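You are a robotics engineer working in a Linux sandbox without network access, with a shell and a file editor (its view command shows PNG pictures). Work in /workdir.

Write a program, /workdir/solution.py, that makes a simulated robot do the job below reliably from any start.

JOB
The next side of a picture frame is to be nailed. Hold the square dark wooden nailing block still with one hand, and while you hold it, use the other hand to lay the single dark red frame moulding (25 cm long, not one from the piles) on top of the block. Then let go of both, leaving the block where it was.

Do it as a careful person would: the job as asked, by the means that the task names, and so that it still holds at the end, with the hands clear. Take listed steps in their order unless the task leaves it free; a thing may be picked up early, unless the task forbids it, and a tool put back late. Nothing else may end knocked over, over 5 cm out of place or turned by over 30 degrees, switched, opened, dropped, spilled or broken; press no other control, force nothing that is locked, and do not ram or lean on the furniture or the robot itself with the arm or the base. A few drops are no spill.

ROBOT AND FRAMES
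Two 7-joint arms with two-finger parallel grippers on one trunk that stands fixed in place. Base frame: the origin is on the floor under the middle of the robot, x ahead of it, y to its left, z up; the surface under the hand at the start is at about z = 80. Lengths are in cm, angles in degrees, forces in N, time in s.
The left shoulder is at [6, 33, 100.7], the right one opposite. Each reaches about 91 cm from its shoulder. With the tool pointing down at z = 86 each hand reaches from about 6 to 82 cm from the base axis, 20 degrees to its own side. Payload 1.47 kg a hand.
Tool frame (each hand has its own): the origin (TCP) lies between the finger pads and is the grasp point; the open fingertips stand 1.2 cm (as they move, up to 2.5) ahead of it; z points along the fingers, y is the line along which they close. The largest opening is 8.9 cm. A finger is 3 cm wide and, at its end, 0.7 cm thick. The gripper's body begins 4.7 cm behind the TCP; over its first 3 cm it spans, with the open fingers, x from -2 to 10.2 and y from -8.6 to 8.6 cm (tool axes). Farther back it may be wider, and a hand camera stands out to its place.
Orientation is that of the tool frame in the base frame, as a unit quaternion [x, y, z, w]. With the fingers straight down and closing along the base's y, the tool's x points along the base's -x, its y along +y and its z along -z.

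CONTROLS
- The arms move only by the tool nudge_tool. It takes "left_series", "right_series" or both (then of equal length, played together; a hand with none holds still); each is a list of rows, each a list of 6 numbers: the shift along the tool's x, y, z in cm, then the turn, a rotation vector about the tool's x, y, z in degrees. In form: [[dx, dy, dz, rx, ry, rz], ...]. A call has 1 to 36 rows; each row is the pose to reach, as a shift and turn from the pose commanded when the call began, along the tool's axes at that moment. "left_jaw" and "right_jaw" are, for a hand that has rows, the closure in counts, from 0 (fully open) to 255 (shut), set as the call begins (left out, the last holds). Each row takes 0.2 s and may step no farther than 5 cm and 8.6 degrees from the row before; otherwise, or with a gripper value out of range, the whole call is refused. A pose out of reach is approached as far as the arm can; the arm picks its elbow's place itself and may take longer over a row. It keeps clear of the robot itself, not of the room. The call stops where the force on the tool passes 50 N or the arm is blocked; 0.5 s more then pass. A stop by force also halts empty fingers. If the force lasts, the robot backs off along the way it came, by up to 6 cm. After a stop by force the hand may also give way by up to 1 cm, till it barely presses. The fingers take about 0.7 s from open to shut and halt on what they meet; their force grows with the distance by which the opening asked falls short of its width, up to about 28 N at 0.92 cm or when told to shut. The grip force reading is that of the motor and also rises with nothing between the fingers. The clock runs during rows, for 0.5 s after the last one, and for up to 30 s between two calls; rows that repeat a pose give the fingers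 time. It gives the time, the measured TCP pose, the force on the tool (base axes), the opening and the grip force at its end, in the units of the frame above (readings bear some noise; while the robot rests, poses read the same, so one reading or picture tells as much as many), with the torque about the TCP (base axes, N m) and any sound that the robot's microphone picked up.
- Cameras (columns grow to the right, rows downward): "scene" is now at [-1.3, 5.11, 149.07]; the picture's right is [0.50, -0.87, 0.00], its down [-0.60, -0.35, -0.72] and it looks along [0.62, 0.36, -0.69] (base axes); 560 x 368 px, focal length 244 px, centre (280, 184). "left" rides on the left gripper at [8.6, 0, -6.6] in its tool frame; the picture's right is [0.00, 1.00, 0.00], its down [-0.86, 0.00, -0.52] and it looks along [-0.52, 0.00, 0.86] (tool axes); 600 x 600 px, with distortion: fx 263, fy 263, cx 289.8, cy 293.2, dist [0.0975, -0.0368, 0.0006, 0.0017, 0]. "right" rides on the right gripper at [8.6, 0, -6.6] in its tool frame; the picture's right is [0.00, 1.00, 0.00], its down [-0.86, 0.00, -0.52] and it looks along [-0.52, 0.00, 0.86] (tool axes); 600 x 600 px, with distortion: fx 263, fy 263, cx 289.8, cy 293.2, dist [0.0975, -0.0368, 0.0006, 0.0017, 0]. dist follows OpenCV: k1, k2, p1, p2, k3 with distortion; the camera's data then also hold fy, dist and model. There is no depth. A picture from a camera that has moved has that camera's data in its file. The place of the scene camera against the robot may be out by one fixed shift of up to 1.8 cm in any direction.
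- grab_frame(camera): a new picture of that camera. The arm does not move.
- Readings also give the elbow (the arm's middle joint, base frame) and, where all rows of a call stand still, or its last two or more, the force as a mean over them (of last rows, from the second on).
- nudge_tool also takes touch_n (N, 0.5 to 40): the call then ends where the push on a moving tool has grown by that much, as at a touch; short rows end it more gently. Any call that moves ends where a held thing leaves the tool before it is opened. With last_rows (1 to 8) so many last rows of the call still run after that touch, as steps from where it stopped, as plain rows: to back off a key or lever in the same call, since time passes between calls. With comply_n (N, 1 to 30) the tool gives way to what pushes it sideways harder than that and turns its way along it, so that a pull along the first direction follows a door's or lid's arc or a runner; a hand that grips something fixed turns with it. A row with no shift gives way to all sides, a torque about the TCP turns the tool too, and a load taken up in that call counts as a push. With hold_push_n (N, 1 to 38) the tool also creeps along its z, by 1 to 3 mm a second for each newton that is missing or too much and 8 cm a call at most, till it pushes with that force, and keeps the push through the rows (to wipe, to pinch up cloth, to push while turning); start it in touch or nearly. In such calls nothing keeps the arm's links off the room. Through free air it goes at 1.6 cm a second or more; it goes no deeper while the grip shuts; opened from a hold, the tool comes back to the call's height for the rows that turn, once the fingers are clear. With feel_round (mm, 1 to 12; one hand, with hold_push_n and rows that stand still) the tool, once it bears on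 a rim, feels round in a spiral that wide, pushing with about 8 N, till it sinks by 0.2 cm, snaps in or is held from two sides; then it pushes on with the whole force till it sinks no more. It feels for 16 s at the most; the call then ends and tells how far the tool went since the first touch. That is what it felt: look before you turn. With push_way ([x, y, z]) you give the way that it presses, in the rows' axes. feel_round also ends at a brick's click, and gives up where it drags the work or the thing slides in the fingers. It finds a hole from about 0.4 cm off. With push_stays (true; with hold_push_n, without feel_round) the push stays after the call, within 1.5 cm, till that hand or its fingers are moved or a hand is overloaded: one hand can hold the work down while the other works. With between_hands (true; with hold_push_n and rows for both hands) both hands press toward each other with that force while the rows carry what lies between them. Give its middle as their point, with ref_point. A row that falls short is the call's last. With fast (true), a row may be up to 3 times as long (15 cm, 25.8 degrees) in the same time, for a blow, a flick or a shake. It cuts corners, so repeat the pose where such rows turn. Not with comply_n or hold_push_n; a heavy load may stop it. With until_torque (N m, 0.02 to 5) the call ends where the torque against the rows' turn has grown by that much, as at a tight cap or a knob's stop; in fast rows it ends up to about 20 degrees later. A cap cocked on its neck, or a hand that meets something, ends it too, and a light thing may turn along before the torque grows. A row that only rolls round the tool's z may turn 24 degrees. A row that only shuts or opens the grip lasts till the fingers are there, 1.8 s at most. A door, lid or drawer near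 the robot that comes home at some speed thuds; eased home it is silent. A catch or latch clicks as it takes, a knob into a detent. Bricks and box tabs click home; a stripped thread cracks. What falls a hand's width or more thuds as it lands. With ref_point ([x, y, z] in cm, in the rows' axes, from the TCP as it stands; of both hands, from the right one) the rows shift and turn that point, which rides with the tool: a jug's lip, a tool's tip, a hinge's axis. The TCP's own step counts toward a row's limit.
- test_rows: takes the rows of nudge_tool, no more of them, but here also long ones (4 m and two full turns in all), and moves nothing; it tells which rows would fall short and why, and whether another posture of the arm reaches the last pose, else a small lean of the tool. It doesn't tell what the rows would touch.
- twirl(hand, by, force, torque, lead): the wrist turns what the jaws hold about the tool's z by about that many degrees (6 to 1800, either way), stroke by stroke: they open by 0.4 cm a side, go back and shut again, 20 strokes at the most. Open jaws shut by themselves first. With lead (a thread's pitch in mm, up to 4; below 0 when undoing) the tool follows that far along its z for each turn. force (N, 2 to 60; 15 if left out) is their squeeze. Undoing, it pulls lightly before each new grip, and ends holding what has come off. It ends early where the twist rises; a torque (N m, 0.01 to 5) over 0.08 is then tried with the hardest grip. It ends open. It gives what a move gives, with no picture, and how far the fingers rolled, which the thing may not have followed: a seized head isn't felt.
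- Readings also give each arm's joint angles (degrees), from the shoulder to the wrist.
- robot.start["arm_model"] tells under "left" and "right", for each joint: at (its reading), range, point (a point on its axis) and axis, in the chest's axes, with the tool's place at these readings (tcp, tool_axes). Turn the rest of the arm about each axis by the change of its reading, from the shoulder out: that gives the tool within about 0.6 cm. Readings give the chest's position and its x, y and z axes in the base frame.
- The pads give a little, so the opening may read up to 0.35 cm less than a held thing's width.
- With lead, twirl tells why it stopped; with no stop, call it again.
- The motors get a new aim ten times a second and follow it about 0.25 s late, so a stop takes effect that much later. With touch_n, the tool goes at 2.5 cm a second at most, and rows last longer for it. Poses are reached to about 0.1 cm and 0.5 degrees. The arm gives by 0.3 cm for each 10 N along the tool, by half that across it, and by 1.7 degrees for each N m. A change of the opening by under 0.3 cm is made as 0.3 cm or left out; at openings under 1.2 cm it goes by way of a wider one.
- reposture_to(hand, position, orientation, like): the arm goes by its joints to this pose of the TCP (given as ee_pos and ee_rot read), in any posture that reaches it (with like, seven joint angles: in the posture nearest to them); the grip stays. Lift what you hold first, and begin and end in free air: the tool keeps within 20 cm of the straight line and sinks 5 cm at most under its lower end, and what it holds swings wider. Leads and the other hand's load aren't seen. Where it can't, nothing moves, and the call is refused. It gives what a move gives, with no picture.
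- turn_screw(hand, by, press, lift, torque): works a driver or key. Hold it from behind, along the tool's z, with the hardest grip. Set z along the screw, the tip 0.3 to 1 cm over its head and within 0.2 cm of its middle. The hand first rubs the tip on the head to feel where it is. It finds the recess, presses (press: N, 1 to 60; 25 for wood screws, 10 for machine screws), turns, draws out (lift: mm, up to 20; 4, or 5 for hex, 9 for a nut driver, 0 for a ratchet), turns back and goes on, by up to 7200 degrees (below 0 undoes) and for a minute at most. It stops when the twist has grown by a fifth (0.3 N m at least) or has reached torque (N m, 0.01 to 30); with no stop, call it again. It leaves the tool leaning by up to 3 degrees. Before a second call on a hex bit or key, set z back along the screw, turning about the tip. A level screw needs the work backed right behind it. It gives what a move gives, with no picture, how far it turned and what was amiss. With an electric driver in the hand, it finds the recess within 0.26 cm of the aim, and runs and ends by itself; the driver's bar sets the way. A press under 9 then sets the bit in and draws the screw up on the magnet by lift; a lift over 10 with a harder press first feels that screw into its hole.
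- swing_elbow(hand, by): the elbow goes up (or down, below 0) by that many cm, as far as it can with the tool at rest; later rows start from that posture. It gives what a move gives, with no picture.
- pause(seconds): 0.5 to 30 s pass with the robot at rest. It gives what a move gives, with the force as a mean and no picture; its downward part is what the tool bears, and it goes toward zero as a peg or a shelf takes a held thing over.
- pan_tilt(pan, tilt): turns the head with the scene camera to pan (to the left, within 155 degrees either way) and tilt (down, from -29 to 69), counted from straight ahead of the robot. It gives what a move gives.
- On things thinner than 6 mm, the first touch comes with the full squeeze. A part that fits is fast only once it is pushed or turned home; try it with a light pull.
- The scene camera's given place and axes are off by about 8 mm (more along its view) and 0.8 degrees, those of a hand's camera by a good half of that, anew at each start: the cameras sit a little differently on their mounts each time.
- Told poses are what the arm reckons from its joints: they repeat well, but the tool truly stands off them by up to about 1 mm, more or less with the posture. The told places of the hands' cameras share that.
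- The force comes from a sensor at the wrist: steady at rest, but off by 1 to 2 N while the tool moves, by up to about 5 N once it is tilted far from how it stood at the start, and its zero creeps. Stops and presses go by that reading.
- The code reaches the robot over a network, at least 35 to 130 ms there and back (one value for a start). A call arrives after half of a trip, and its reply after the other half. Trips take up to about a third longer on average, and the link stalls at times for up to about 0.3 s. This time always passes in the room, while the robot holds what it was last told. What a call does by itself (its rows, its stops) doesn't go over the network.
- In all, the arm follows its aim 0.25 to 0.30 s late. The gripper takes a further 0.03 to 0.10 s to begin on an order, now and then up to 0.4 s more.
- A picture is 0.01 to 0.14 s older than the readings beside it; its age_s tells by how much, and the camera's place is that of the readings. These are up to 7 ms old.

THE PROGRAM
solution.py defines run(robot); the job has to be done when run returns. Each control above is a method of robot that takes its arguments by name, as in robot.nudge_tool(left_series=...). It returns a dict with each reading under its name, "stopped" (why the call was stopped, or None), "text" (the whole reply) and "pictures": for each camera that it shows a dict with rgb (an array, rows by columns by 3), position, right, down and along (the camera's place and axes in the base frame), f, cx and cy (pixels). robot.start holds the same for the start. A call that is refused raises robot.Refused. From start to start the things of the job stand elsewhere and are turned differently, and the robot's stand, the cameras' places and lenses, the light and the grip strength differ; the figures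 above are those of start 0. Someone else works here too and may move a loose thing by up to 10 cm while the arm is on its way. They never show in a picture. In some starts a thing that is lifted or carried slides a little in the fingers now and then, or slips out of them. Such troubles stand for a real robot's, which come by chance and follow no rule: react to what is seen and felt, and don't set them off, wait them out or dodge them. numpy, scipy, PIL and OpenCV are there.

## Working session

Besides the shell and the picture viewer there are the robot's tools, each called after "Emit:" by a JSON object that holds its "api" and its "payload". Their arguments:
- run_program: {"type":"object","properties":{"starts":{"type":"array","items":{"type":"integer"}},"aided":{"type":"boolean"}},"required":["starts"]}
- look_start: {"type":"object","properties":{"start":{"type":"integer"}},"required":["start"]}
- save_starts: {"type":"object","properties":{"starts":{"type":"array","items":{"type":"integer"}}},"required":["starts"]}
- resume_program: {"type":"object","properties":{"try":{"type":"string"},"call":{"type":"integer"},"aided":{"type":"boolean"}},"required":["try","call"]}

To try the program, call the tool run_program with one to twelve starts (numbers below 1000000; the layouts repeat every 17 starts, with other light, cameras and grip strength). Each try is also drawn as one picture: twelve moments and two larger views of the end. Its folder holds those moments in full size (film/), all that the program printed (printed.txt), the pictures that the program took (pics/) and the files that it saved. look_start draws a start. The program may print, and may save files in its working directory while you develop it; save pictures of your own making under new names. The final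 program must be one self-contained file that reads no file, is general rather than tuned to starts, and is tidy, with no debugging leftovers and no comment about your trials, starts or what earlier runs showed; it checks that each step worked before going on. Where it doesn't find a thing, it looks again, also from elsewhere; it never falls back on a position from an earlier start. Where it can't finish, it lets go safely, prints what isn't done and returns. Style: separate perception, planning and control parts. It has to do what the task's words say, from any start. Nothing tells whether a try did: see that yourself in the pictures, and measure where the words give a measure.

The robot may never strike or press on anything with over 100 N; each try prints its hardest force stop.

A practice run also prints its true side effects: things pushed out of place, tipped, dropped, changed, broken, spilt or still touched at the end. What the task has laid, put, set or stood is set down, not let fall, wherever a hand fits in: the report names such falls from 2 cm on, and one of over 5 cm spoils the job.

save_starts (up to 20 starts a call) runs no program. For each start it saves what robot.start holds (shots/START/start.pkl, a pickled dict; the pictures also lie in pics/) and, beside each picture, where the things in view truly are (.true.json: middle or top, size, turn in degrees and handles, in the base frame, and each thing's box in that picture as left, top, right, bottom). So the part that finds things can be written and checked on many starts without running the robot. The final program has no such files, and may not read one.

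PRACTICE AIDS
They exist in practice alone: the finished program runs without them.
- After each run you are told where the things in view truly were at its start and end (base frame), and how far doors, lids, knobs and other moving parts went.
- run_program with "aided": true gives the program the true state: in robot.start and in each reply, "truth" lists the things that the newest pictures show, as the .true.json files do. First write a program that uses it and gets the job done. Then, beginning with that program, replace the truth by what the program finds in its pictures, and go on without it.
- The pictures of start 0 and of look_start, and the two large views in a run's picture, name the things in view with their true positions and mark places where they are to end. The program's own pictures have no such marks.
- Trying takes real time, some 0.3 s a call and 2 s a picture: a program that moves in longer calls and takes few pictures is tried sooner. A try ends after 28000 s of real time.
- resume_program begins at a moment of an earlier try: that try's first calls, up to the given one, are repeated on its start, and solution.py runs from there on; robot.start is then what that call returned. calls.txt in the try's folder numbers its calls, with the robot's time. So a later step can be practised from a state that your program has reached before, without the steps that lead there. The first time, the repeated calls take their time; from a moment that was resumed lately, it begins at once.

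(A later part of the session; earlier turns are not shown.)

```bash
cd /workdir; cat > dev/lib.py <<'E'
import numpy as np, pickle, time
from scipy.spatial.transform import Rotation as Rot
def ori(yaw, pitch):
    """tool x (camera side) heads to yaw; fingers lean that way by pitch"""
    c,s=np.cos(np.radians(yaw)),np.sin(np.radians(yaw)); p=np.radians(pitch)
    h=np.array([c,s,0.]); u=np.array([0,0,1.])
    x=h*np.cos(p)+u*np.sin(p); z=h*np.sin(p)-u*np.cos(p)
    return np.column_stack([x,np.cross(z,x),z])
def pose(r,h): return np.array(r[h+'_ee_pos'],float), Rot.from_quat(r[h+'_ee_rot']).as_matrix()
def state(r,h):
    p,R=pose(r,h); side=1 if h=='left' else -1
    yaw=np.degrees(np.arctan2(R[0,1],-R[1,1])); pitch=np.degrees(np.arctan2(R[2,0],-R[2,2]))
    g=np.degrees(np.arctan2(p[1]-33*side,p[0]-6))+side*r[h+'_joint angles'][6]
    yaw+=360*round((g-yaw)/360)
    return np.array([*p,yaw,pitch])
def rows_to(r,h,way,step=4.,turn=8.):
    p0,R0=pose(r,h); a=state(r,h); rows=[]
    for b in way:
        b=np.array(b,float)
        n=max(1,int(np.ceil(max(np.linalg.norm(b[:3]-a[:3])/step,np.linalg.norm(b[3:]-a[3:])/turn))))
        for k in range(1,n+1):
            c=a+(b-a)*k/n
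            rows.append([*map(float,R0.T@(c[:3]-p0)),*map(float,np.degrees(Rot.from_matrix(R0.T@ori(*c[3:])).as_rotvec()))])
        a=b
    return rows
class B:
    def __init__(s,robot): s.robot=robot; s.r=robot.start; s.n=0
    def go(s,h,way,step=4.,turn=8.,show=True,**k):
        rows=rows_to(s.r,h,way,step,turn)
        s.r=s.robot.nudge_tool(**{h+'_series':rows},**k)
        if show: s.show(h,len(rows))
        return s.r
    def show(s,h,n=0):
        print('GO',h,n,'stopped',s.r['stopped'],'t',s.r['time'],np.round(state(s.r,h),2).tolist(),s.r[h+'_wrist_force'],s.r[h+'_gripper_width'],s.r[h+'_joint angles'],s.r[h+'_elbow'])
        for l in s.r['text'].split('\n'):
            if not l.startswith(('time','left_','right_','chest','head')): print('    #',l)
    def pic(s,cam,tag):
        r=s.robot.grab_frame(camera=cam)
        pickle.dump({'pic':r['pictures'][cam],'truth':r.get('truth')},open(f'{tag}.pkl','wb'))
        return r
def truth(r):
    out={}
    for t in r['truth']:
        if 'mould' in t['name'] and 'centre' in t: out['m']=t
        if 'nailing' in t['name'] and 'centre' in t: out['b']=t
    return out
E
cat dev/lib.py > solution.py; cat >> solution.py <<'E'
def run(robot):
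    b=B(robot); T=truth(robot.start)
    m=np.array(T['m']['centre']); bl=np.array(T['b']['centre'])
    for h in ('left','right'):
        a=state(b.r,h); print(a); b.go(h,[[*a[:3],0,0]])
    b.go('right',[[*(bl+[-14,-3,26]),0,30]]); r=b.pic('right','a')
    b.go('right',[[*(bl+[-10,-25,26]),0,0]])
    b.go('left',[[*(m+[-14,0,26]),0,30]]); b.pic('left','b')
    b.go('left',[[*(m+[-6,0,6]),0,30]]); b.pic('left','c')
    b.go('left',[[*(m+[0,0,8]),0,0]]); b.pic('left','d')
    b.go('left',[[*(m+[0,10,8]),90,0]]);
    b.go('left',[[*(m+[0,15,2.5]),90,0]]); b.pic('left','e')
    b.go('left',[[*(m+[0,0,10]),90,0]]); b.pic('left','f')
    b.go('left',[[*(m+[0,0,10]),-90,0]]);
    b.go('left',[[*(m+[0,-15,2.5]),-90,0]]); b.pic('left','g')
    b.go('left',[[*(m+[0,0,10]),-90,30]]); b.pic('left','h')
    # finger length against opening
    b.go('left',[[*(m+[-10,0,4]),-90,0]])
    for jaw in (0,60,100,140,170,255):
        b.go('left',[[*(m+[-10,0,3]),-90,0]]*5,left_jaw=jaw)
        b.go('left',[[*(m+[-10,0,-2]),-90,0]],step=0.3,touch_n=3)
        b.go('left',[[*(m+[-10,0,3]),-90,0]])
E
```

```text
(no output)
```

Emit:
{"api": "run_program", "payload": {"starts": [0], "aided": true}}

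```text
start 0: the program ran to its end; ended at 65 s after 40 calls; force stops 0; side effects: none; picture: runs/004_start0/film.png
truly, at the start (base frame, cm): nailing block middle [55.5, 0.4, 81.8], turned 89.0 degrees; twenty-five centimetre red frame moulding middle [54.0, 37.9, 80.9], turned -87.0 degrees; nailing block top [56.3, 0.4, 83.0], turned 88.0 degrees; drill speed switch middle [42.3, -43.7, 82.6], slid to 0.0 (shut 0.0, open 1.0); drill clutch ring middle [48.7, -46.8, 82.5], turned to -0.0 degrees (shut 0.0, open 288.0); drill chuck middle [52.0, -47.0, 82.4], turned to -0.0 degrees (shut 0.0, open 360.0); cordless drill middle [42.3, -51.0, 82.5], turned -3.0 degrees; red mini drawer middle [74.8, 60.6, 99.6], slid to 0.0 (shut 0.0, open 8.8)
truly, at the end (base frame, cm): nailing block middle [55.5, 0.4, 81.8], turned 89.0 degrees; twenty-five centimetre red frame moulding middle [54.0, 37.9, 80.9], turned -87.0 degrees; nailing block top [56.3, 0.4, 83.0], turned 88.0 degrees; drill speed switch middle [42.3, -43.7, 82.6], slid to 0.0 (shut 0.0, open 1.0); drill clutch ring middle [48.7, -46.8, 82.5], turned to -0.0 degrees (shut 0.0, open 288.0); drill chuck middle [52.0, -47.0, 82.4], turned to -0.0 degrees (shut 0.0, open 360.0); cordless drill middle [42.3, -51.0, 82.5], turned -3.0 degrees; drill trigger middle [44.8, -50.8, 82.5], slid to -0.0 (shut 0.0, open 0.8); pink mini drawer middle [74.8, 60.6, 82.2], slid to -0.0 (shut 0.0, open 8.8); green mini drawer middle [74.8, 60.6, 88.0], slid to -0.0 (shut 0.0, open 8.8); blue mini drawer middle [74.8, 60.6, 93.8], slid to -0.0 (shut 0.0, open 8.8); mini drawer tower middle [74.8, 61.2, 91.9], turned -90.0 degrees; charcoal picture frame middle [29.4, -52.4, 82.7], turned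 -92.0 degrees; red mini drawer middle [74.8, 60.6, 99.6], slid to 0.0 (shut 0.0, open 8.8); black picture frame middle [29.2, -52.2, 80.9], turned -90.0 degrees; black spacer strip middle [59.9, -53.8, 80.3], turned -161.0 degrees
truly, parts that move: drill speed switch slides from 0 (shut) to 10 (open) mm: 0 at the start, 0 to 0 on the way, 0 at the end; drill clutch ring turns from 0 (shut) to 288 (open) degrees: -0 at the start, -0 to -0 on the way, -0 at the end; drill chuck turns from 0 (shut) to 360 (open) degrees: -0 at the start, -0 to -0 on the way, -0 at the end; red mini drawer slides from 0 (shut) to 88 (open) mm: 0 at the start, 0 to 0 on the way, 0 at the end; blue mini drawer slides from 0 (shut) to 88 (open) mm: -0 at the start, -0 to -0 on the way, -0 at the end; green mini drawer slides from 0 (shut) to 88 (open) mm: -0 at the start, -0 to -0 on the way, -0 at the end; pink mini drawer slides from 0 (shut) to 88 (open) mm: -0 at the start, -0 to -0 on the way, -0 at the end; front clamp screw turns from 0 (shut) to 1440 (open) degrees: 0 at the start, 0 to 0 on the way, 0 at the end
5, 145.4, -3.1, 36.7, -94.5] [10.19, 34.4, 130.11]
    # left joints allow a turn about the tool's z of: [80.0, -270.0]
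    # stopped in row 7 (left hand): the force on the tool changed by as much as was asked; the commanded pose now lies on the row's line, as far along as the tool got
GO left 1 stopped None t 56.4 [44.02, 37.92, 83.93, -90.16, 0.32] [0.3, 0.1, 0.1] 4.0 [34.4, -5.6, -42.2, 145.0, -5.5, 39.3, -93.5] [8.81, 35.3, 130.21]
    # left joints allow a turn about the tool's z of: [80.0, -270.0]
GO left 5 stopped None t 58.0 [43.91, 37.86, 83.82, -90.08, -0.41] [0.0, -0.2, -0.1] 3.01 [34.3, -5.7, -41.8, 145.4, -6.7, 38.8, -92.2] [8.81, 35.3, 130.21]
    # left joints allow a turn about the tool's z of: [120.0, -270.0]
GO left 17 stopped stopped in row 7 (left hand): the force on the tool changed by as much as was asked; the commanded pose now lies on the row's line, as far along as the tool got t 60.0 [44.0, 37.9, 82.54, -90.08, -0.16] [0.0, 0.0, -0.1] 3.01 [34.7, -2.6, -42.2, 145.5, -3.3, 36.8, -94.9] [10.11, 34.51, 130.11]
    # left joints allow a turn about the tool's z of: [80.0, -270.0]
    # stopped in row 7 (left hand): the force on the tool changed by as much as was asked; the commanded pose now lies on the row's line, as far along as the tool got
GO left 1 stopped None t 60.9 [43.89, 37.9, 83.82, -90.16, -0.0] [-0.1, 0.1, -0.2] 3.01 [34.1, -5.9, -41.8, 145.6, -6.2, 38.5, -92.9] [8.71, 35.41, 130.21]
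    # left joints allow a turn about the tool's z of: [80.0, -270.0]
GO left 5 stopped None t 62.5 [44.05, 37.87, 83.93, -90.16, 0.32] [0.1, 0.1, 0.0] 0.0 [34.2, -5.4, -41.9, 144.9, -5.3, 39.3, -93.6] [8.9, 35.31, 130.21]
    # left joints allow a turn about the tool's z of: [80.0, -270.0]
GO left 17 stopped stopped in row 7 (left hand): the force on the tool changed by as much as was asked; the commanded pose now lies on the row's line, as far along as the tool got t 64.5 [44.08, 37.89, 82.44, -90.16, 0.24] [0.1, 0.0, 0.2] 0.0 [34.5, -2.5, -42.1, 145.6, -2.5, 36.4, -95.7] [10.1, 34.4, 130.11]
    # left joints allow a turn about the tool's z of: [80.0, -270.0]
    # stopped in row 7 (left hand): the force on the tool changed by as much as was asked; the commanded pose now lies on the row's line, as far along as the tool got
GO left 1 stopped None t 65.4 [43.97, 37.93, 83.92, -89.6, -0.16] [0.2, 0.2, 0.4] 0.0 [33.8, -5.6, -41.4, 145.1, -6.1, 39.2, -92.3] [8.8, 35.31, 130.2]
    # left joints allow a turn about the tool's z of: [120.0, -270.0]
```

```bash
cd /workdir; grep -v '#' runs/004_start0/printed.txt | sed 's/stopped in row.*got/TOUCH/' | cut -c1-190 | head -34; python3 -c "
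import pickle,cv2,numpy as np
ims=[pickle.load(open(f'runs/004_start0/{t}.pkl','rb'))['pic']['rgb'][:,:,::-1] for t in 'acdefg']
cv2.imwrite('dev/v.png',np.vstack([np.hstack(ims[:3]),np.hstack(ims[3:])]))
for t in pickle.load(open(f'runs/004_start0/e.pkl','rb'))['truth']:
    if 'tower' in t['name']: print(t)
"
```

```text
[  40.72   34.55  108.18 -180.      0.  ]
GO left 23 stopped None t 5.2 [40.73, 34.57, 108.15, 0.11, -0.23] [0.2, 0.0, -0.1] 8.88 [39.6, -30.8, -31.4, 121.8, -15.5, 85.6, 13.3] [-0.88, 42.19, 128.19]
[ 44.79       -11.7        104.66       179.88540848   0.        ]
GO right 23 stopped None t 10.6 [44.77, -11.65, 104.66, 0.23, -0.11] [-0.1, 0.0, -0.3] 8.88 [29.2, -7.1, -0.3, 111.6, 0.0, 75.6, 28.7] [7.38, -32.3, 130.39]
GO right 4 stopped None t 12.1 [41.54, -2.66, 107.77, -0.27, 30.13] [0.1, -0.1, -0.7] 8.88 [34.4, -18.5, 13.2, 125.8, -22.2, 53.3, 58.5] [1.62, -34.5, 130.1]
GO right 6 stopped None t 14.0 [45.47, -24.59, 107.95, 0.34, -0.0] [-0.1, 0.0, -0.2] 8.88 [27.5, -15.0, -13.2, 113.6, -3.7, 81.1, 14.9] [4.19, -35.29, 130.31]
GO left 4 stopped None t 15.5 [40.0, 37.87, 106.95, -0.08, 30.02] [0.1, 0.3, -0.2] 8.88 [28.6, -59.2, -27.9, 149.8, -32.6, 57.7, 17.6] [-12.8, 46.09, 119.7]
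GO left 6 stopped None t 17.4 [48.05, 37.93, 86.97, 0.02, 30.02] [0.2, 0.2, 0.6] 8.88 [36.7, -14.4, -54.1, 158.1, -42.0, 2.5, 22.1] [5.11, 39.0, 129.81]
GO left 4 stopped None t 19.1 [54.06, 37.88, 88.81, 0.0, 0.0] [-0.2, 0.2, -0.2] 8.88 [57.6, 18.9, -67.2, 120.4, 21.4, 54.0, -21.5] [16.2, 25.9, 127.8]
GO left 12 stopped None t 22.2 [53.88, 47.9, 88.92, 90.16, -0.0] [0.0, -0.1, -0.1] 8.88 [50.2, 36.1, -77.6, 114.5, 40.3, 63.1, 44.7] [21.6, 22.29, 123.7]
GO left 2 stopped None t 23.3 [54.04, 52.85, 83.35, 90.0, -0.08] [-0.1, -0.4, 0.0] 8.88 [35.9, 41.3, -67.1, 112.3, 45.5, 58.7, 37.2] [25.71, 24.7, 121.4]
GO left 5 stopped None t 25.0 [53.9, 37.99, 90.97, 90.16, 0.24] [-0.4, 0.3, 0.0] 8.88 [69.4, 34.0, -85.3, 117.9, 38.1, 64.2, 56.6] [16.8, 19.2, 124.81]
GO left 23 stopped None t 30.4 [54.04, 37.86, 90.9, -90.32, 0.32] [-0.2, -0.2, 0.4] 8.88 [45.5, 10.4, -53.5, 119.1, 10.5, 55.4, -103.9] [14.88, 30.01, 128.91]
GO left 5 stopped None t 32.9 [54.11, 22.94, 83.38, -89.84, 0.0] [-0.2, 0.0, -0.2] 8.88 [55.6, 20.6, -45.7, 121.6, 20.7, 45.5, -92.7] [16.92, 23.8, 126.81]
GO left 5 stopped None t 35.4 [53.95, 37.84, 90.83, -90.1, 29.74] [0.1, -1.3, -0.2] 8.88 [23.1, 17.5, -45.3, 112.2, 41.7, 73.8, -130.9] [18.8, 31.6, 127.49]
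GO left 4 stopped None t 37.0 [44.08, 37.83, 84.95, -89.68, 0.16] [-0.1, 0.1, -0.3] 8.88 [35.7, -7.4, -43.2, 144.3, -7.3, 41.4, -91.4] [8.1, 35.9, 130.19]
GO left 5 stopped None t 38.6 [43.93, 37.95, 83.93, -90.16, -0.16] [-0.1, -0.1, 0.0] 8.88 [35.8, -5.7, -43.4, 144.9, -6.4, 39.7, -92.7] [8.81, 35.41, 130.19]
GO left 17 stopped TOUCH t 41.4 [44.01, 37.88, 81.26, -90.16, -0.0] [-0.2, -0.1, 0.8] 8.88 [36.3, -0.5, -43.8, 146.5, -0.5, 33.5, -97.2] [10.99, 33.8, 130.0]
GO left 1 stopped None t 42.2 [43.99, 37.91, 83.9, -90.08, 0.32] [-0.1, 0.0, -0.2] 8.88 [35.4, -5.7, -43.2, 145.1, -5.7, 39.2, -93.3] [8.8, 35.42, 130.2]
GO left 5 stopped None t 43.9 [44.0, 37.91, 83.9, -90.16, -0.16] [-0.3, 0.0, -0.1] 6.8 [35.5, -5.4, -43.0, 144.8, -6.1, 39.6, -92.8] [8.89, 35.3, 130.2]
GO left 17 stopped TOUCH t 46.2 [44.04, 37.85, 81.95, -89.6, -0.4] [0.0, -0.1, 1.0] 6.8 [35.8, -1.7, -43.1, 146.0, -2.7, 35.2, -94.8] [10.52, 34.19, 130.09]
GO left 1 stopped None t 47.2 [43.91, 37.93, 83.86, -90.16, 0.08] [-0.3, 0.2, 0.0] 6.8 [34.9, -6.0, -42.7, 145.5, -6.3, 38.7, -92.8] [8.69, 35.51, 130.19]
GO left 5 stopped None t 48.9 [44.03, 37.88, 83.88, -90.08, 0.24] [0.0, 0.0, -0.1] 5.41 [35.1, -5.4, -42.8, 144.9, -5.3, 39.3, -93.6] [8.9, 35.31, 130.22]
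GO left 17 stopped TOUCH t 51.0 [44.04, 37.91, 82.24, -90.08, 0.24] [-0.4, 0.2, 1.0] 5.41 [35.4, -2.1, -43.0, 145.7, -2.0, 36.0, -96.1] [10.3, 34.3, 130.09]
GO left 1 stopped None t 51.8 [44.02, 37.92, 83.89, -90.16, -0.16] [0.0, -0.1, -0.3] 5.41 [34.8, -5.3, -42.4, 144.8, -5.9, 39.5, -92.9] [9.01, 35.2, 130.2]
GO left 5 stopped None t 53.5 [43.9, 37.88, 83.88, -89.6, 0.0] [0.0, 0.1, 0.0] 4.0 [34.6, -6.0, -42.3, 145.5, -6.3, 38.7, -92.2] [8.69, 35.39, 130.22]
GO left 17 stopped TOUCH t 55.5 [44.03, 37.86, 82.43, -89.59, -0.16] [0.1, -0.1, 0.1] 4.0 [35.1, -2.4, -42.5, 145.4, -3.1, 36.7, -94.5] [10.19, 34.4, 130.11]
GO left 1 stopped None t 56.4 [44.02, 37.92, 83.93, -90.16, 0.32] [0.3, 0.1, 0.1] 4.0 [34.4, -5.6, -42.2, 145.0, -5.5, 39.3, -93.5] [8.81, 35.3, 130.21]
GO left 5 stopped None t 58.0 [43.91, 37.86, 83.82, -90.08, -0.41] [0.0, -0.2, -0.1] 3.01 [34.3, -5.7, -41.8, 145.4, -6.7, 38.8, -92.2] [8.81, 35.3, 130.21]
GO left 17 stopped TOUCH t 60.0 [44.0, 37.9, 82.54, -90.08, -0.16] [0.0, 0.0, -0.1] 3.01 [34.7, -2.6, -42.2, 145.5, -3.3, 36.8, -94.9] [10.11, 34.51, 130.11]
GO left 1 stopped None t 60.9 [43.89, 37.9, 83.82, -90.16, -0.0] [-0.1, 0.1, -0.2] 3.01 [34.1, -5.9, -41.8, 145.6, -6.2, 38.5, -92.9] [8.71, 35.41, 130.21]
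GO left 5 stopped None t 62.5 [44.05, 37.87, 83.93, -90.16, 0.32] [0.1, 0.1, 0.0] 0.0 [34.2, -5.4, -41.9, 144.9, -5.3, 39.3, -93.6] [8.9, 35.31, 130.21]
GO left 17 stopped TOUCH t 64.5 [44.08, 37.89, 82.44, -90.16, 0.24] [0.1, 0.0, 0.2] 0.0 [34.5, -2.5, -42.1, 145.6, -2.5, 36.4, -95.7] [10.1, 34.4, 130.11]
GO left 1 stopped None t 65.4 [43.97, 37.93, 83.92, -89.6, -0.16] [0.2, 0.2, 0.4] 0.0 [33.8, -5.6, -41.4, 145.1, -6.1, 39.2, -92.3] [8.8, 35.31, 130.2]
{'name': 'mini drawer tower', 'centre': [74.8, 61.2, 91.9], 'size': [12.8, 16.4, 23.9], 'yaw': -90.0, 'tilt': 0, 'foot_top_z': [80.0, 103.9]}
```

View /workdir/dev/v.png

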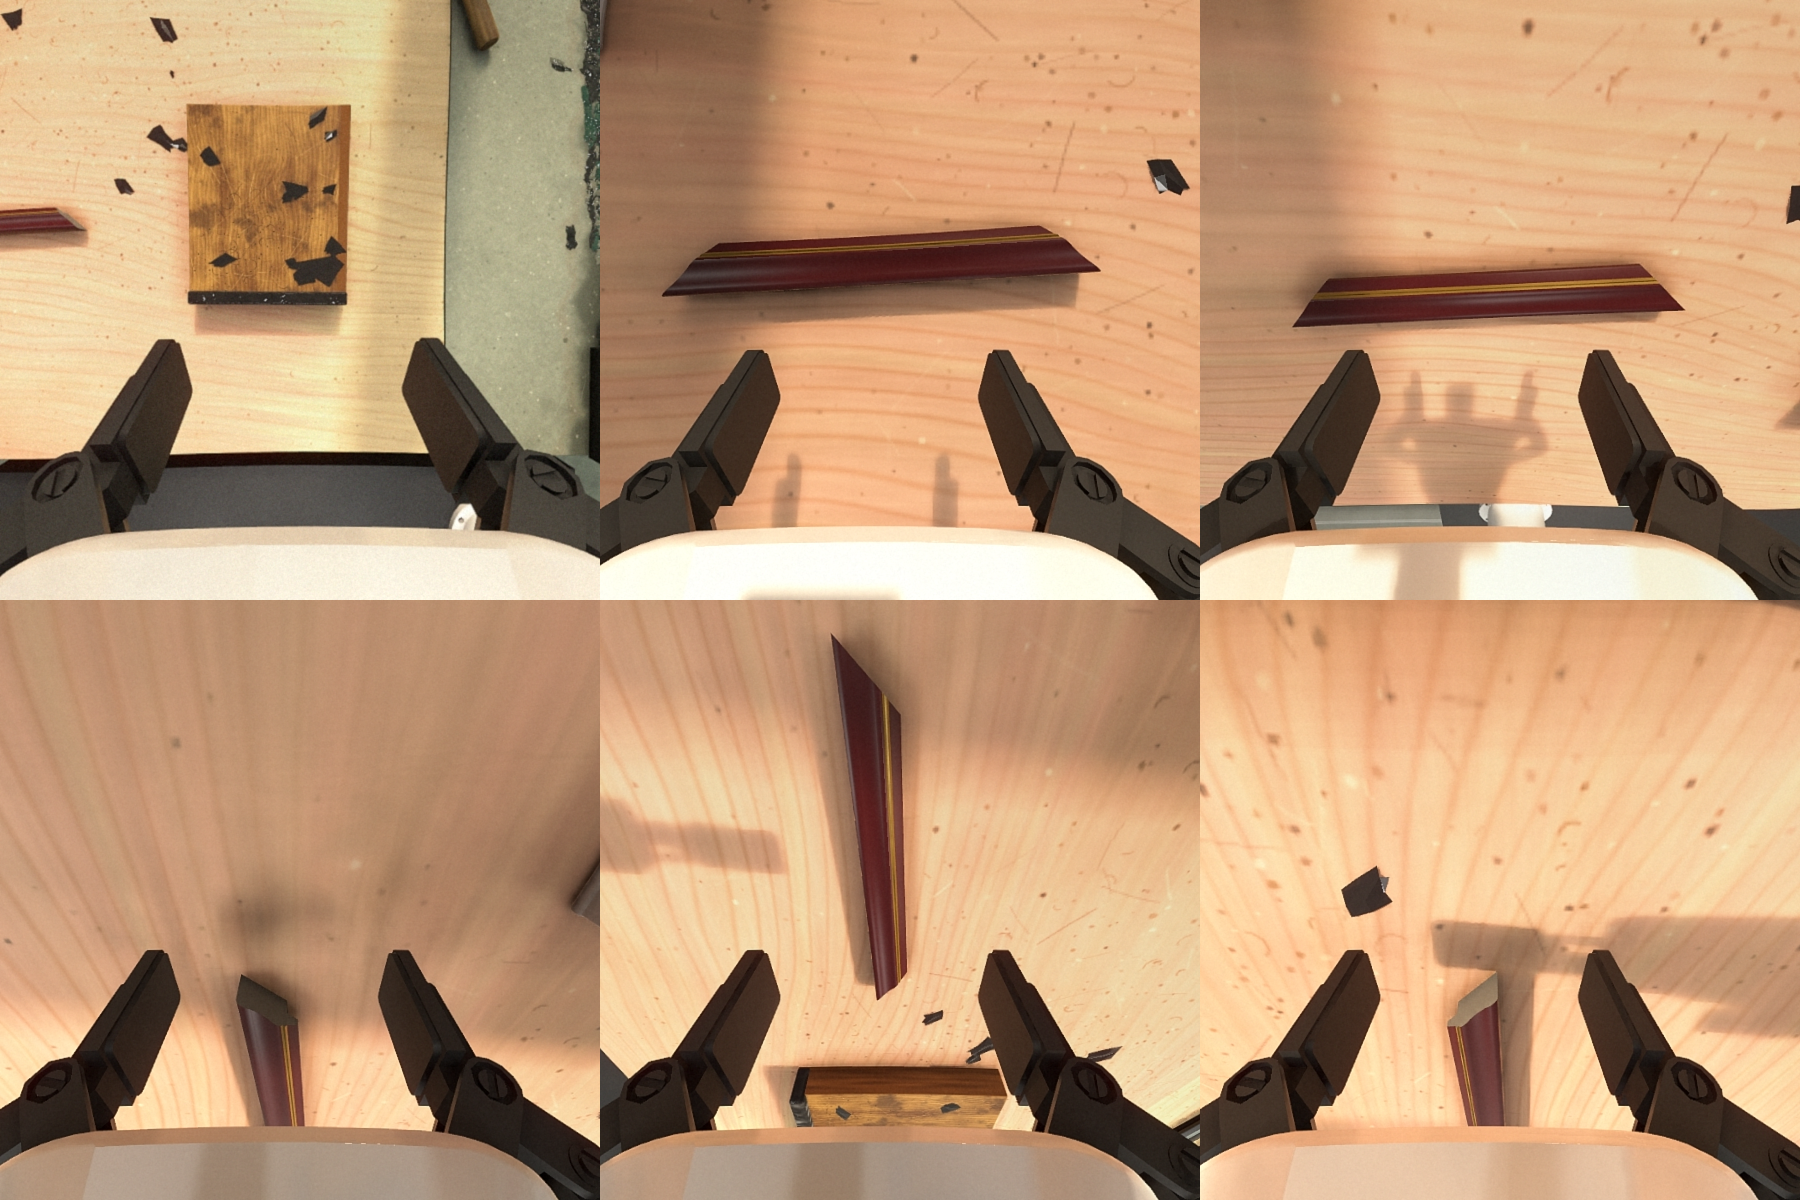

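```bash
cd /workdir; mkdir -p src; cat > src/00_head.py <<'E'
"""Hold the nailing block down with one hand and lay the red moulding on it with the other.

Lengths are in cm, angles in degrees and forces in N, all in the base frame.
A hand pose is [x, y, z, yaw, pitch]: the hand's camera side heads towards yaw, and
the fingers lean that way by pitch from straight down.
"""
from dataclasses import dataclass, replace
from itertools import product

import cv2
import numpy as np
from scipy import ndimage
from scipy.spatial.transform import Rotation

TABLE_Z = 80.0

BLOCK_LENGTH, BLOCK_WIDTH, BLOCK_HEIGHT = 25.0, 20.6, 3.0
LIP_WIDTH, LIP_HEIGHT = 1.6, 0.7
STRIP_LENGTH, STRIP_WIDTH, STRIP_HEIGHT = 25.1, 3.0, 1.8

FULL_OPENING = 8.88
GRASP_OPENING = 6.5
FINGER_HALF_WIDTH = 1.5
TCP_TO_WRIST, WRIST_OFFSET, ARM_LENGTH = 24.7, 7.6, 64.9


class Trouble(Exception):
    """A step did not work out."""


# ----------------------------------------------------------------------------- geometry

def heading(yaw):
    angle = np.radians(yaw)
    return np.stack([np.cos(angle), np.sin(angle)], axis=-1)


def bearing(vector):
    return np.degrees(np.arctan2(vector[..., 1], vector[..., 0]))


def wrap(angle, period=360.0):
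    return (angle + period / 2) % period - period / 2


def tool_axes(pose):
    """Rotation matrices (tool to base) of hand poses."""
    pose = np.asarray(pose, float)
    flat, pitch = heading(pose[..., 3]), np.radians(pose[..., 4:5])
    x = np.concatenate([flat * np.cos(pitch), np.sin(pitch)], axis=-1)
    z = np.concatenate([flat * np.sin(pitch), -np.cos(pitch)], axis=-1)
    return np.stack([x, np.cross(z, x), z], axis=-1)


def raised(pose, by):
    return np.asarray(pose, float) + [0, 0, by, 0, 0]


def interpolate(way, step, turn):
    """Poses along the waypoints after the first, at most step and turn apart."""
    poses = []
    for start, end in zip(way[:-1], way[1:]):
        change = np.asarray(end, float) - start
        count = max(np.linalg.norm(change[:3]) / step, np.linalg.norm(change[3:]) / turn, 1)
        count = int(np.ceil(count))
        poses += [start + change * k / count for k in range(1, count + 1)]
    return np.array(poses)


def tip_depth(opening, pitch):
    """How far the lowest corner of the fingers lies under the TCP."""
    ahead = np.interp(opening, [0, 3.0, 4.0, 5.4, 6.8, 8.9], [2.45, 2.52, 2.43, 2.24, 1.95, 1.25])
    return ahead * np.cos(np.radians(pitch)) + FINGER_HALF_WIDTH * np.sin(np.radians(pitch))


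@dataclass(frozen=True)
class Thing:
    """Where a thing lies: its middle, the direction of its length and the level under it.

    The block's length points from its lip to its open end.
    """
    xy: np.ndarray
    yaw: float
    base: float
    score: float = 0.0

    def axes(self):
        return np.stack([heading(self.yaw), heading(self.yaw + 90)])

    def to_base(self, local):
        return self.xy + np.asarray(local) @ self.axes()

    def to_local(self, xy):
        return (np.asarray(xy) - self.xy) @ self.axes().T

    def is_near(self, other, distance, turn):
        return (np.linalg.norm(self.xy - other.xy) < distance
                and abs(wrap(self.yaw - other.yaw, 180)) < turn)

    def __str__(self):
        return f"({self.xy[0]:.1f}, {self.xy[1]:.1f}, {self.base:.1f}) at {wrap(self.yaw):.0f} degrees"

E
cat > src/20_plan.py <<'E'

# ----------------------------------------------------------------------------- planning

LAY_PITCHES = {30: 0.0, 40: 0.5, 50: 1.5, 15: 2.0, 0: 3.0}
TIP_CLEARANCE = 0.25
HOLD_INSET = 3.0
HOVER = 10.0
CARRY_LIFT = 2.5
LOOK_HEIGHT = 29.0
TOP_MIDDLE = np.array([LIP_WIDTH / 2, 0.0])
TOP_HALF = np.array([BLOCK_LENGTH - LIP_WIDTH, BLOCK_WIDTH]) / 2


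def shortfall(value, wanted):
    return np.maximum(wanted - value, 0.0)


@dataclass(frozen=True)
class ArmShape:
    """Reach of one arm, and spheres that cover its hand and wrist."""
    shoulder: np.ndarray

    @property
    def side(self):
        return np.sign(self.shoulder[1])

    def outward(self, xy):
        return bearing(np.asarray(xy)[..., :2] - self.shoulder[:2])

    def wrist(self, poses):
        along = tool_axes(poses)[..., 2]
        neck = poses[..., :3] - TCP_TO_WRIST * along
        across = self.shoulder - neck
        across -= along * np.sum(across * along, axis=-1, keepdims=True)
        return neck + WRIST_OFFSET * across / np.linalg.norm(across, axis=-1, keepdims=True)

    def reach_cost(self, poses):
        """Zero for poses well in reach, infinite for those out of it."""
        wrist = self.wrist(poses)
        stretch = np.linalg.norm(wrist - self.shoulder, axis=-1)
        roll = np.abs(poses[..., 3] - self.outward(wrist))
        cost = (0.4 * shortfall(ARM_LENGTH - stretch, 3.5) ** 2
                + 0.05 * shortfall(stretch, 28.0) ** 2 + (roll / 100) ** 4)
        return np.where((stretch < ARM_LENGTH - 0.5) & (stretch > 18) & (roll < 155), cost, np.inf)

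    def spheres(self, poses, opening, loaded=False):
        """Centres and radii; with loaded, the moulding in the fingers is covered too."""
        finger, knuckle = opening / 2 + 0.3, 3.5 + 0.3 * opening
        local = np.array([
            [0, finger, 0.5, 1.8], [0, -finger, 0.5, 1.8],
            [0, knuckle, -6, 2.5], [0, -knuckle, -6, 2.5],
            [8, 0, -7, 3], [5, 0, -12, 3],
            [0, 0, -10, 5], [0, 0, -15, 5], [0, 0, -21, 5], [0, 0, -27, 5.5]])
        centres = poses[..., None, :3] + np.einsum("...ij,kj->...ki", tool_axes(poses), local[:, :3])
        wrist = self.wrist(poses)[..., None, :]
        inward = self.shoulder - wrist
        forearm = wrist + 8 * inward / np.linalg.norm(inward, axis=-1, keepdims=True)
        centres, radii = [centres, wrist, forearm], [*local[:, 3], 6.0, 5.5]
        if loaded:
            stations = np.linspace(-11.5, 11.5, 9)[:, None]
            level = tool_axes(poses * [1, 1, 1, 1, 0])[..., None, :, 0]
            centres.append(poses[..., None, :3] + stations * level - [0, 0, 2])
            radii += [1.8] * len(stations)
        return np.concatenate(centres, axis=-2), np.array(radii)


def gap_between(first, second):
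    """Smallest gap between two sets of spheres, for each pose of the first."""
    apart = np.linalg.norm(first[0][..., :, None, :] - second[0], axis=-1)
    return (apart - first[1][:, None] - second[1]).min(axis=(-2, -1))


def gap_cost(gap):
    return np.where(gap > 0.5, 0.5 * shortfall(gap, 5.0) ** 2, np.inf)


def hand_over(shape, xy, surface, yaw, pitch, opening):
    """Poses whose lowest finger corner is on the surface, as near to heading outward as yaw is."""
    outward = shape.outward(xy)
    yaw, z, pitch = np.broadcast_arrays(outward + wrap(yaw - outward),
                                        surface + tip_depth(opening, pitch), pitch)
    return np.concatenate([xy, np.stack([z, yaw, pitch], axis=-1)], axis=-1)


def lay_options(shape, block):
    """Poses that lay the moulding flat on the block's top, clear of its lip, and their costs."""
    shifts = np.arange(-4.5, 4.6, 1.5)
    grid = np.array(list(product(shifts, shifts, np.arange(0, 360, 10), LAY_PITCHES)), float)
    shift, turn, pitch = grid[:, :2], grid[:, 2], grid[:, 3]
    extent = np.abs(heading(turn)) * STRIP_LENGTH / 2 + np.abs(heading(turn + 90)) * STRIP_WIDTH / 2
    lip_gap = TOP_HALF[0] + shift[:, 0] - extent[:, 0]
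    overhang = np.maximum(np.abs(shift) + extent - TOP_HALF, 0).max(axis=1)
    poses = hand_over(shape, block.to_base(TOP_MIDDLE + shift),
                      block.base + BLOCK_HEIGHT + TIP_CLEARANCE, block.yaw + turn, pitch, STRIP_WIDTH)
    cost = (0.15 * np.sum(shift ** 2, axis=1) + 0.5 * overhang ** 2 + shortfall(lip_gap, 2.0) ** 2
            + np.array([LAY_PITCHES[p] for p in pitch])
            + np.maximum(shape.reach_cost(poses), shape.reach_cost(poses + [0, 0, CARRY_LIFT, 0, 0])))
    usable = np.isfinite(cost) & (lip_gap > 0.8)
    return poses[usable], cost[usable]


def plan_hold(holder, layer, block):
    """The pose that presses on the block and leaves the other hand the most room."""
    lays, lay_cost = lay_options(layer, block)
    if not len(lays):
        raise Trouble("the block's top is out of reach")
    good = np.argsort(lay_cost)[:250]
    laying, lay_cost = layer.spheres(lays[good], GRASP_OPENING, loaded=True), lay_cost[good]
    best, best_cost = None, np.inf
    for spot, turn, pitch in product(product((-1, 0, 1), repeat=2), (0, -25, 25), (30, 40, 50)):
        xy = block.to_base(TOP_MIDDLE + spot * (TOP_HALF - HOLD_INSET))
        pose = hand_over(holder, xy, block.base + BLOCK_HEIGHT, holder.outward(xy) + turn, pitch, 0)
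        cost = (holder.reach_cost(np.array([pose, raised(pose, HOVER)])).max()
                + abs(turn) / 50 + (pitch - 30) / 30)
        if cost < best_cost:
            gap = gap_between(laying, holder.spheres(pose, 0))
            cost += np.min(lay_cost + gap_cost(gap) - 0.1 * np.minimum(gap, 8))
            if cost < best_cost:
                best, best_cost = pose, cost
    if best is None:
        raise Trouble("there is no place to hold the block that leaves room for the other hand")
    return best


class Surroundings:
    """What a moving hand has to keep clear of: the other hand and tall things on the bench."""

    def __init__(self, shape, other_hand, heights):
        self.shape, self.other_hand, self.heights = shape, other_hand, heights

    def cost(self, poses, opening, loaded=False):
        spheres = self.shape.spheres(poses, opening, loaded)
        return (self.shape.reach_cost(poses) + gap_cost(gap_between(spheres, self.other_hand))
                + 0.5 * shortfall(self.heights.gap(*spheres), 4.0) ** 2)

    def route(self, start, end, opening, loaded=False):
        """The clearest of a few ways between two poses, and its cost."""
        def blend(place, turn):
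            return start + (end - start) * [place, place, place, turn, turn]

        ways = [[end], [blend(0, 1), end], [blend(1, 0), end]]
        for place, back, aside in product((0.25, 0.5), (0, 8, 16), (0, -7, 7)):
            detour = [-back, aside, 0, 0, 0]
            ways.append([blend(place, 0) + detour, blend(place, 1) + detour, end])
        costs = []
        for way in ways:
            poses = interpolate([start, *way], 3.0, 10.0)
            costs.append(self.cost(poses, opening, loaded).max() + 0.03 * len(poses))
        return ways[int(np.argmin(costs))], min(costs)


@dataclass(frozen=True)
class Transfer:
    grasp: np.ndarray
    carry: list
    lay: np.ndarray


def plan_transfer(around, strip, block):
    """Grasp, way and laying pose; both ends share a pitch, so the moulding stays level."""
    lays, lay_cost = lay_options(around.shape, block)
    lay_cost = lay_cost + around.cost(lays, GRASP_OPENING, loaded=True)
    options = []
    for pitch, yaw in product(LAY_PITCHES, (strip.yaw, strip.yaw + 180)):
        grasp = hand_over(around.shape, strip.xy, strip.base + TIP_CLEARANCE, yaw, pitch, STRIP_WIDTH)
        descent = interpolate([raised(grasp, HOVER), grasp], 2.5, 10.0)
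        costs = (np.where(lays[:, 4] == pitch, lay_cost, np.inf) + np.abs(lays[:, 3] - grasp[3]) / 120
                 + around.cost(descent, GRASP_OPENING).max())
        if np.isfinite(costs).any():
            options.append((costs.min(), grasp, lays[np.argmin(costs)]))
    best, best_cost = None, np.inf
    for cost, grasp, lay in sorted(options, key=lambda option: option[0]):
        if cost < best_cost:
            above = raised(lay, CARRY_LIFT)
            lifted = raised(grasp, above[2] - grasp[2])
            way, way_cost = around.route(lifted, above, STRIP_WIDTH, loaded=True)
            if cost + way_cost < best_cost:
                best, best_cost = Transfer(grasp, [lifted, *way], lay), cost + way_cost
    if best is None:
        raise Trouble("there is no clear way to take the moulding and lay it on the block")
    return best


def plan_look(shape, xy, table, other_hand):
    """A pose high over the bench from which the hand's camera sees the place well."""
    grid = np.array(list(product(np.arange(10, 46, 4), np.arange(0, 31, 5), (30, 45))), float)
    back, aside, pitch = grid.T
    x = np.maximum(xy[0] - back, 36.0)
    poses = np.stack(np.broadcast_arrays(x, xy[1] + shape.side * aside, table + LOOK_HEIGHT, 0, pitch), axis=1)
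    gap = gap_between(shape.spheres(poses, FULL_OPENING), other_hand)
    cost = (((back - 14) / 8) ** 2 + (aside / 8) ** 2 + (pitch - 30) / 10
            + shape.reach_cost(poses) + gap_cost(gap - 2))
    if not np.isfinite(cost).any():
        raise Trouble("there is no pose to look from")
    return poses[np.argmin(cost)]


def park_pose(shape, table):
    return np.array([44.0, shape.side * 28.0, table + LOOK_HEIGHT, 0.0, 20.0])


def lies_on_block(strip, block):
    middle = block.to_local(strip.xy) - TOP_MIDDLE
    return bool(np.all(np.abs(middle) < TOP_HALF - 4.0))

E
cat > src/30_ctrl.py <<'E'

# ----------------------------------------------------------------------------- control

MAX_ROWS = 36


class Link:
    """The robot and its newest readings."""

    def __init__(self, robot):
        self.robot, self.readings = robot, robot.start

    def nudge(self, **arguments):
        try:
            self.readings = self.robot.nudge_tool(**arguments)
        except self.robot.Refused as refusal:
            raise Trouble(f"a move was refused: {refusal}") from None
        return self.readings["stopped"]

    def pause(self, seconds=0.5):
        self.readings = self.robot.pause(seconds=seconds)

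    def picture(self, camera):
        return self.robot.grab_frame(camera=camera)["pictures"][camera]


class Arm:
    def __init__(self, link, name):
        self.link, self.name = link, name
        joint = link.robot.start["arm_model"][name]["point"][0]
        self.shape = ArmShape(np.add(link.readings["chest position"], joint))

    def read(self, key):
        return np.array(self.link.readings[f"{self.name}_{key}"], float)

    @property
    def opening(self):
        return float(self.read("gripper_width"))

    @property
    def axes(self):
        return Rotation.from_quat(self.read("ee_rot")).as_matrix()

    @property
    def pose(self):
        """The measured pose, its yaw counted the way the last joint is wound."""
        position, axes = self.read("ee_pos"), self.axes
        yaw = np.degrees(np.arctan2(axes[0, 1], -axes[1, 1]))
        wound = self.shape.outward(position) + self.shape.side * self.read("joint angles")[6]
        pitch = np.degrees(np.arctan2(axes[2, 0], -axes[2, 2]))
        return np.array([*position, wound + wrap(yaw - wound), pitch])

    def spheres(self):
        return self.shape.spheres(self.pose, self.opening)

    def send(self, rows, opening=None, **options):
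        if opening is not None:
            options[f"{self.name}_jaw"] = int(round(255 * (1 - opening / FULL_OPENING)))
        return self.link.nudge(**{f"{self.name}_series": rows}, **options)

    def follow(self, way, step, turn, **options):
        """Runs along the waypoints; tells why the arm stopped early, or None."""
        poses = interpolate([self.pose, *way], step, turn)
        for part in np.array_split(poses, -(-len(poses) // MAX_ROWS)):
            axes = self.axes
            shifts = (part[:, :3] - self.read("ee_pos")) @ axes
            turns = Rotation.from_matrix(axes.T @ tool_axes(part)).as_rotvec(degrees=True)
            stopped = self.send(np.hstack([shifts, turns]).tolist(), **options)
            if stopped:
                return stopped
        return None

    def is_at(self, pose):
        error = self.pose - pose
        return np.linalg.norm(error[:3]) < 0.6 and np.linalg.norm(error[3:]) < 2.5

    def move(self, *way, step=3.5, turn=7.0, **options):
        """Goes through free air and checks that the hand has arrived."""
        stopped = self.follow(way, step, turn, **options)
        if not stopped and not self.is_at(way[-1]):
            stopped = self.follow(way[-1:], step, turn)
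        if stopped or not self.is_at(way[-1]):
            raise Trouble(f"the {self.name} hand did not arrive: {stopped or 'it fell short'}")

    def lower(self, pose, force):
        """Goes slowly towards the pose; tells whether a touch ended the move."""
        return self.follow([pose], 0.4, 2.0, touch_n=force) is not None

    def set_opening(self, opening):
        self.send([[0.0] * 6] * 4, opening=opening)

    def press_down(self, force):
        down = self.axes.T @ [0.0, 0.0, -1.0]
        self.send([[0.0] * 6] * 8, hold_push_n=force, push_way=down.tolist(), push_stays=True)

    def upward_force(self):
        return self.read("wrist_force")[2]

E
cat > dev/aided1.py <<'E'

import pickle
class NoHeights:
    def gap(self,c,r): return np.full(c.shape[:-2],99.)
def run(robot):
    link=Link(robot); L,R=Arm(link,'left'),Arm(link,'right'); T={}; n=[0]
    def upd(r):
        for t in r.get('truth',[]):
            if 'centre' in t: T[t['name']]=t
    upd(robot.start)
    def pic(cam,tag):
        r=robot.grab_frame(camera=cam); upd(r); n[0]+=1
        pickle.dump({'pic':r['pictures'][cam],'cam':cam,'truth':dict(T),'read':{k:v for k,v in link.readings.items() if k not in('pictures','truth')}},open(f'v{n[0]:02d}_{tag}.pkl','wb'))
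        print(tag,'b',blk(),'m',mld(),'tilt',T['twenty-five centimetre red frame moulding']['tilt'],'F',R.read('wrist_force'),'w',L.opening)
    def blk():
        t=T['nailing block']; return Thing(np.array(t['centre'][:2]),t['yaw']-90,80.)
    def mld():
        t=T['twenty-five centimetre red frame moulding']; return Thing(np.array(t['centre'][:2]),t['yaw'],t['foot_top_z'][0])
    for a in (L,R): a.move(park_pose(a.shape,80))
    pic('left','parkL'); pic('right','parkR')
    R.move(plan_look(R.shape,blk().xy,80,L.spheres())); pic('right','lookB')
    for k in range(3):
        b=blk(); hold=plan_hold(R.shape,L.shape,b); print('hold',hold.round(1))
        R.move(raised(hold,HOVER)); pic('right','hoverB')
        if blk().is_near(b,1,4): break
    R.move(raised(hold,1.5),opening=0); R.set_opening(0)
    t=R.lower(raised(hold,-1),3); print('touch',t,(R.pose-hold).round(2))
    R.press_down(12); print('press',(R.pose-hold).round(2),R.read('wrist_force'),[l for l in link.readings['text'].split('\n') if not l.startswith(('left','right_','time','chest','head'))])
    pic('right','held')
    for attempt in range(3):
        L.move(plan_look(L.shape,mld().xy,80,R.spheres()),opening=FULL_OPENING); pic('left','lookM')
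        around=Surroundings(L.shape,R.spheres(),NoHeights())
        for k in range(3):
            m=mld(); tr=plan_transfer(around,m,blk()); print('plan',tr.grasp.round(1),np.round(tr.carry,1).tolist(),tr.lay.round(1))
            h=raised(tr.grasp,HOVER); L.move(raised(h,max(0,L.pose[2]-h[2]-8)),h); pic('left','hoverM')
            if not mld().is_near(m,0.7,4): continue
            L.move(raised(tr.grasp,3),opening=GRASP_OPENING); t=L.lower(tr.grasp,4); print('touch',t,(L.pose-tr.grasp).round(2)); pic('left','around')
            if mld().is_near(m,0.7,4): break
            L.move(h)
        L.set_opening(0); print('grip',L.opening,L.read('grasp_force'),L.read('wrist_force'),(L.pose-tr.grasp).round(2))
        try:
            L.move(tr.carry[0],step=1.5); pic('left','lifted')
            L.move(*tr.carry[1:],step=2,turn=6); pic('left','above'); pic('right','aboveR')
        except Trouble as e: print('TROUBLE',e)
        if L.opening<1:
            pic('left','lost'); L.move(raised(L.pose,10),opening=FULL_OPENING); continue
        t=L.lower(raised(tr.lay,-0.6),4); print('lay',t,link.readings['stopped'],(L.pose-tr.lay).round(2),L.read('wrist_force')); pic('left','down')
        L.set_opening(5.5)
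        L.move(raised(L.pose,4),step=1); L.move(raised(tr.lay,HOVER)-[3,0,0,0,0],opening=FULL_OPENING); pic('left','laid'); pic('right','laidR')
        break
    L.move(raised(L.pose,8)-[8,0,0,0,0],park_pose(L.shape,80))
    R.move(raised(R.pose,3),step=1); R.move(plan_look(R.shape,blk().xy,80,L.spheres()),opening=FULL_OPENING); pic('right','end')
    print('tower',T.get('mini drawer tower'))
E
cat src/00_head.py src/20_plan.py src/30_ctrl.py dev/aided1.py > solution.py; python3 -c "import solution"
```

```text
(no output)
```

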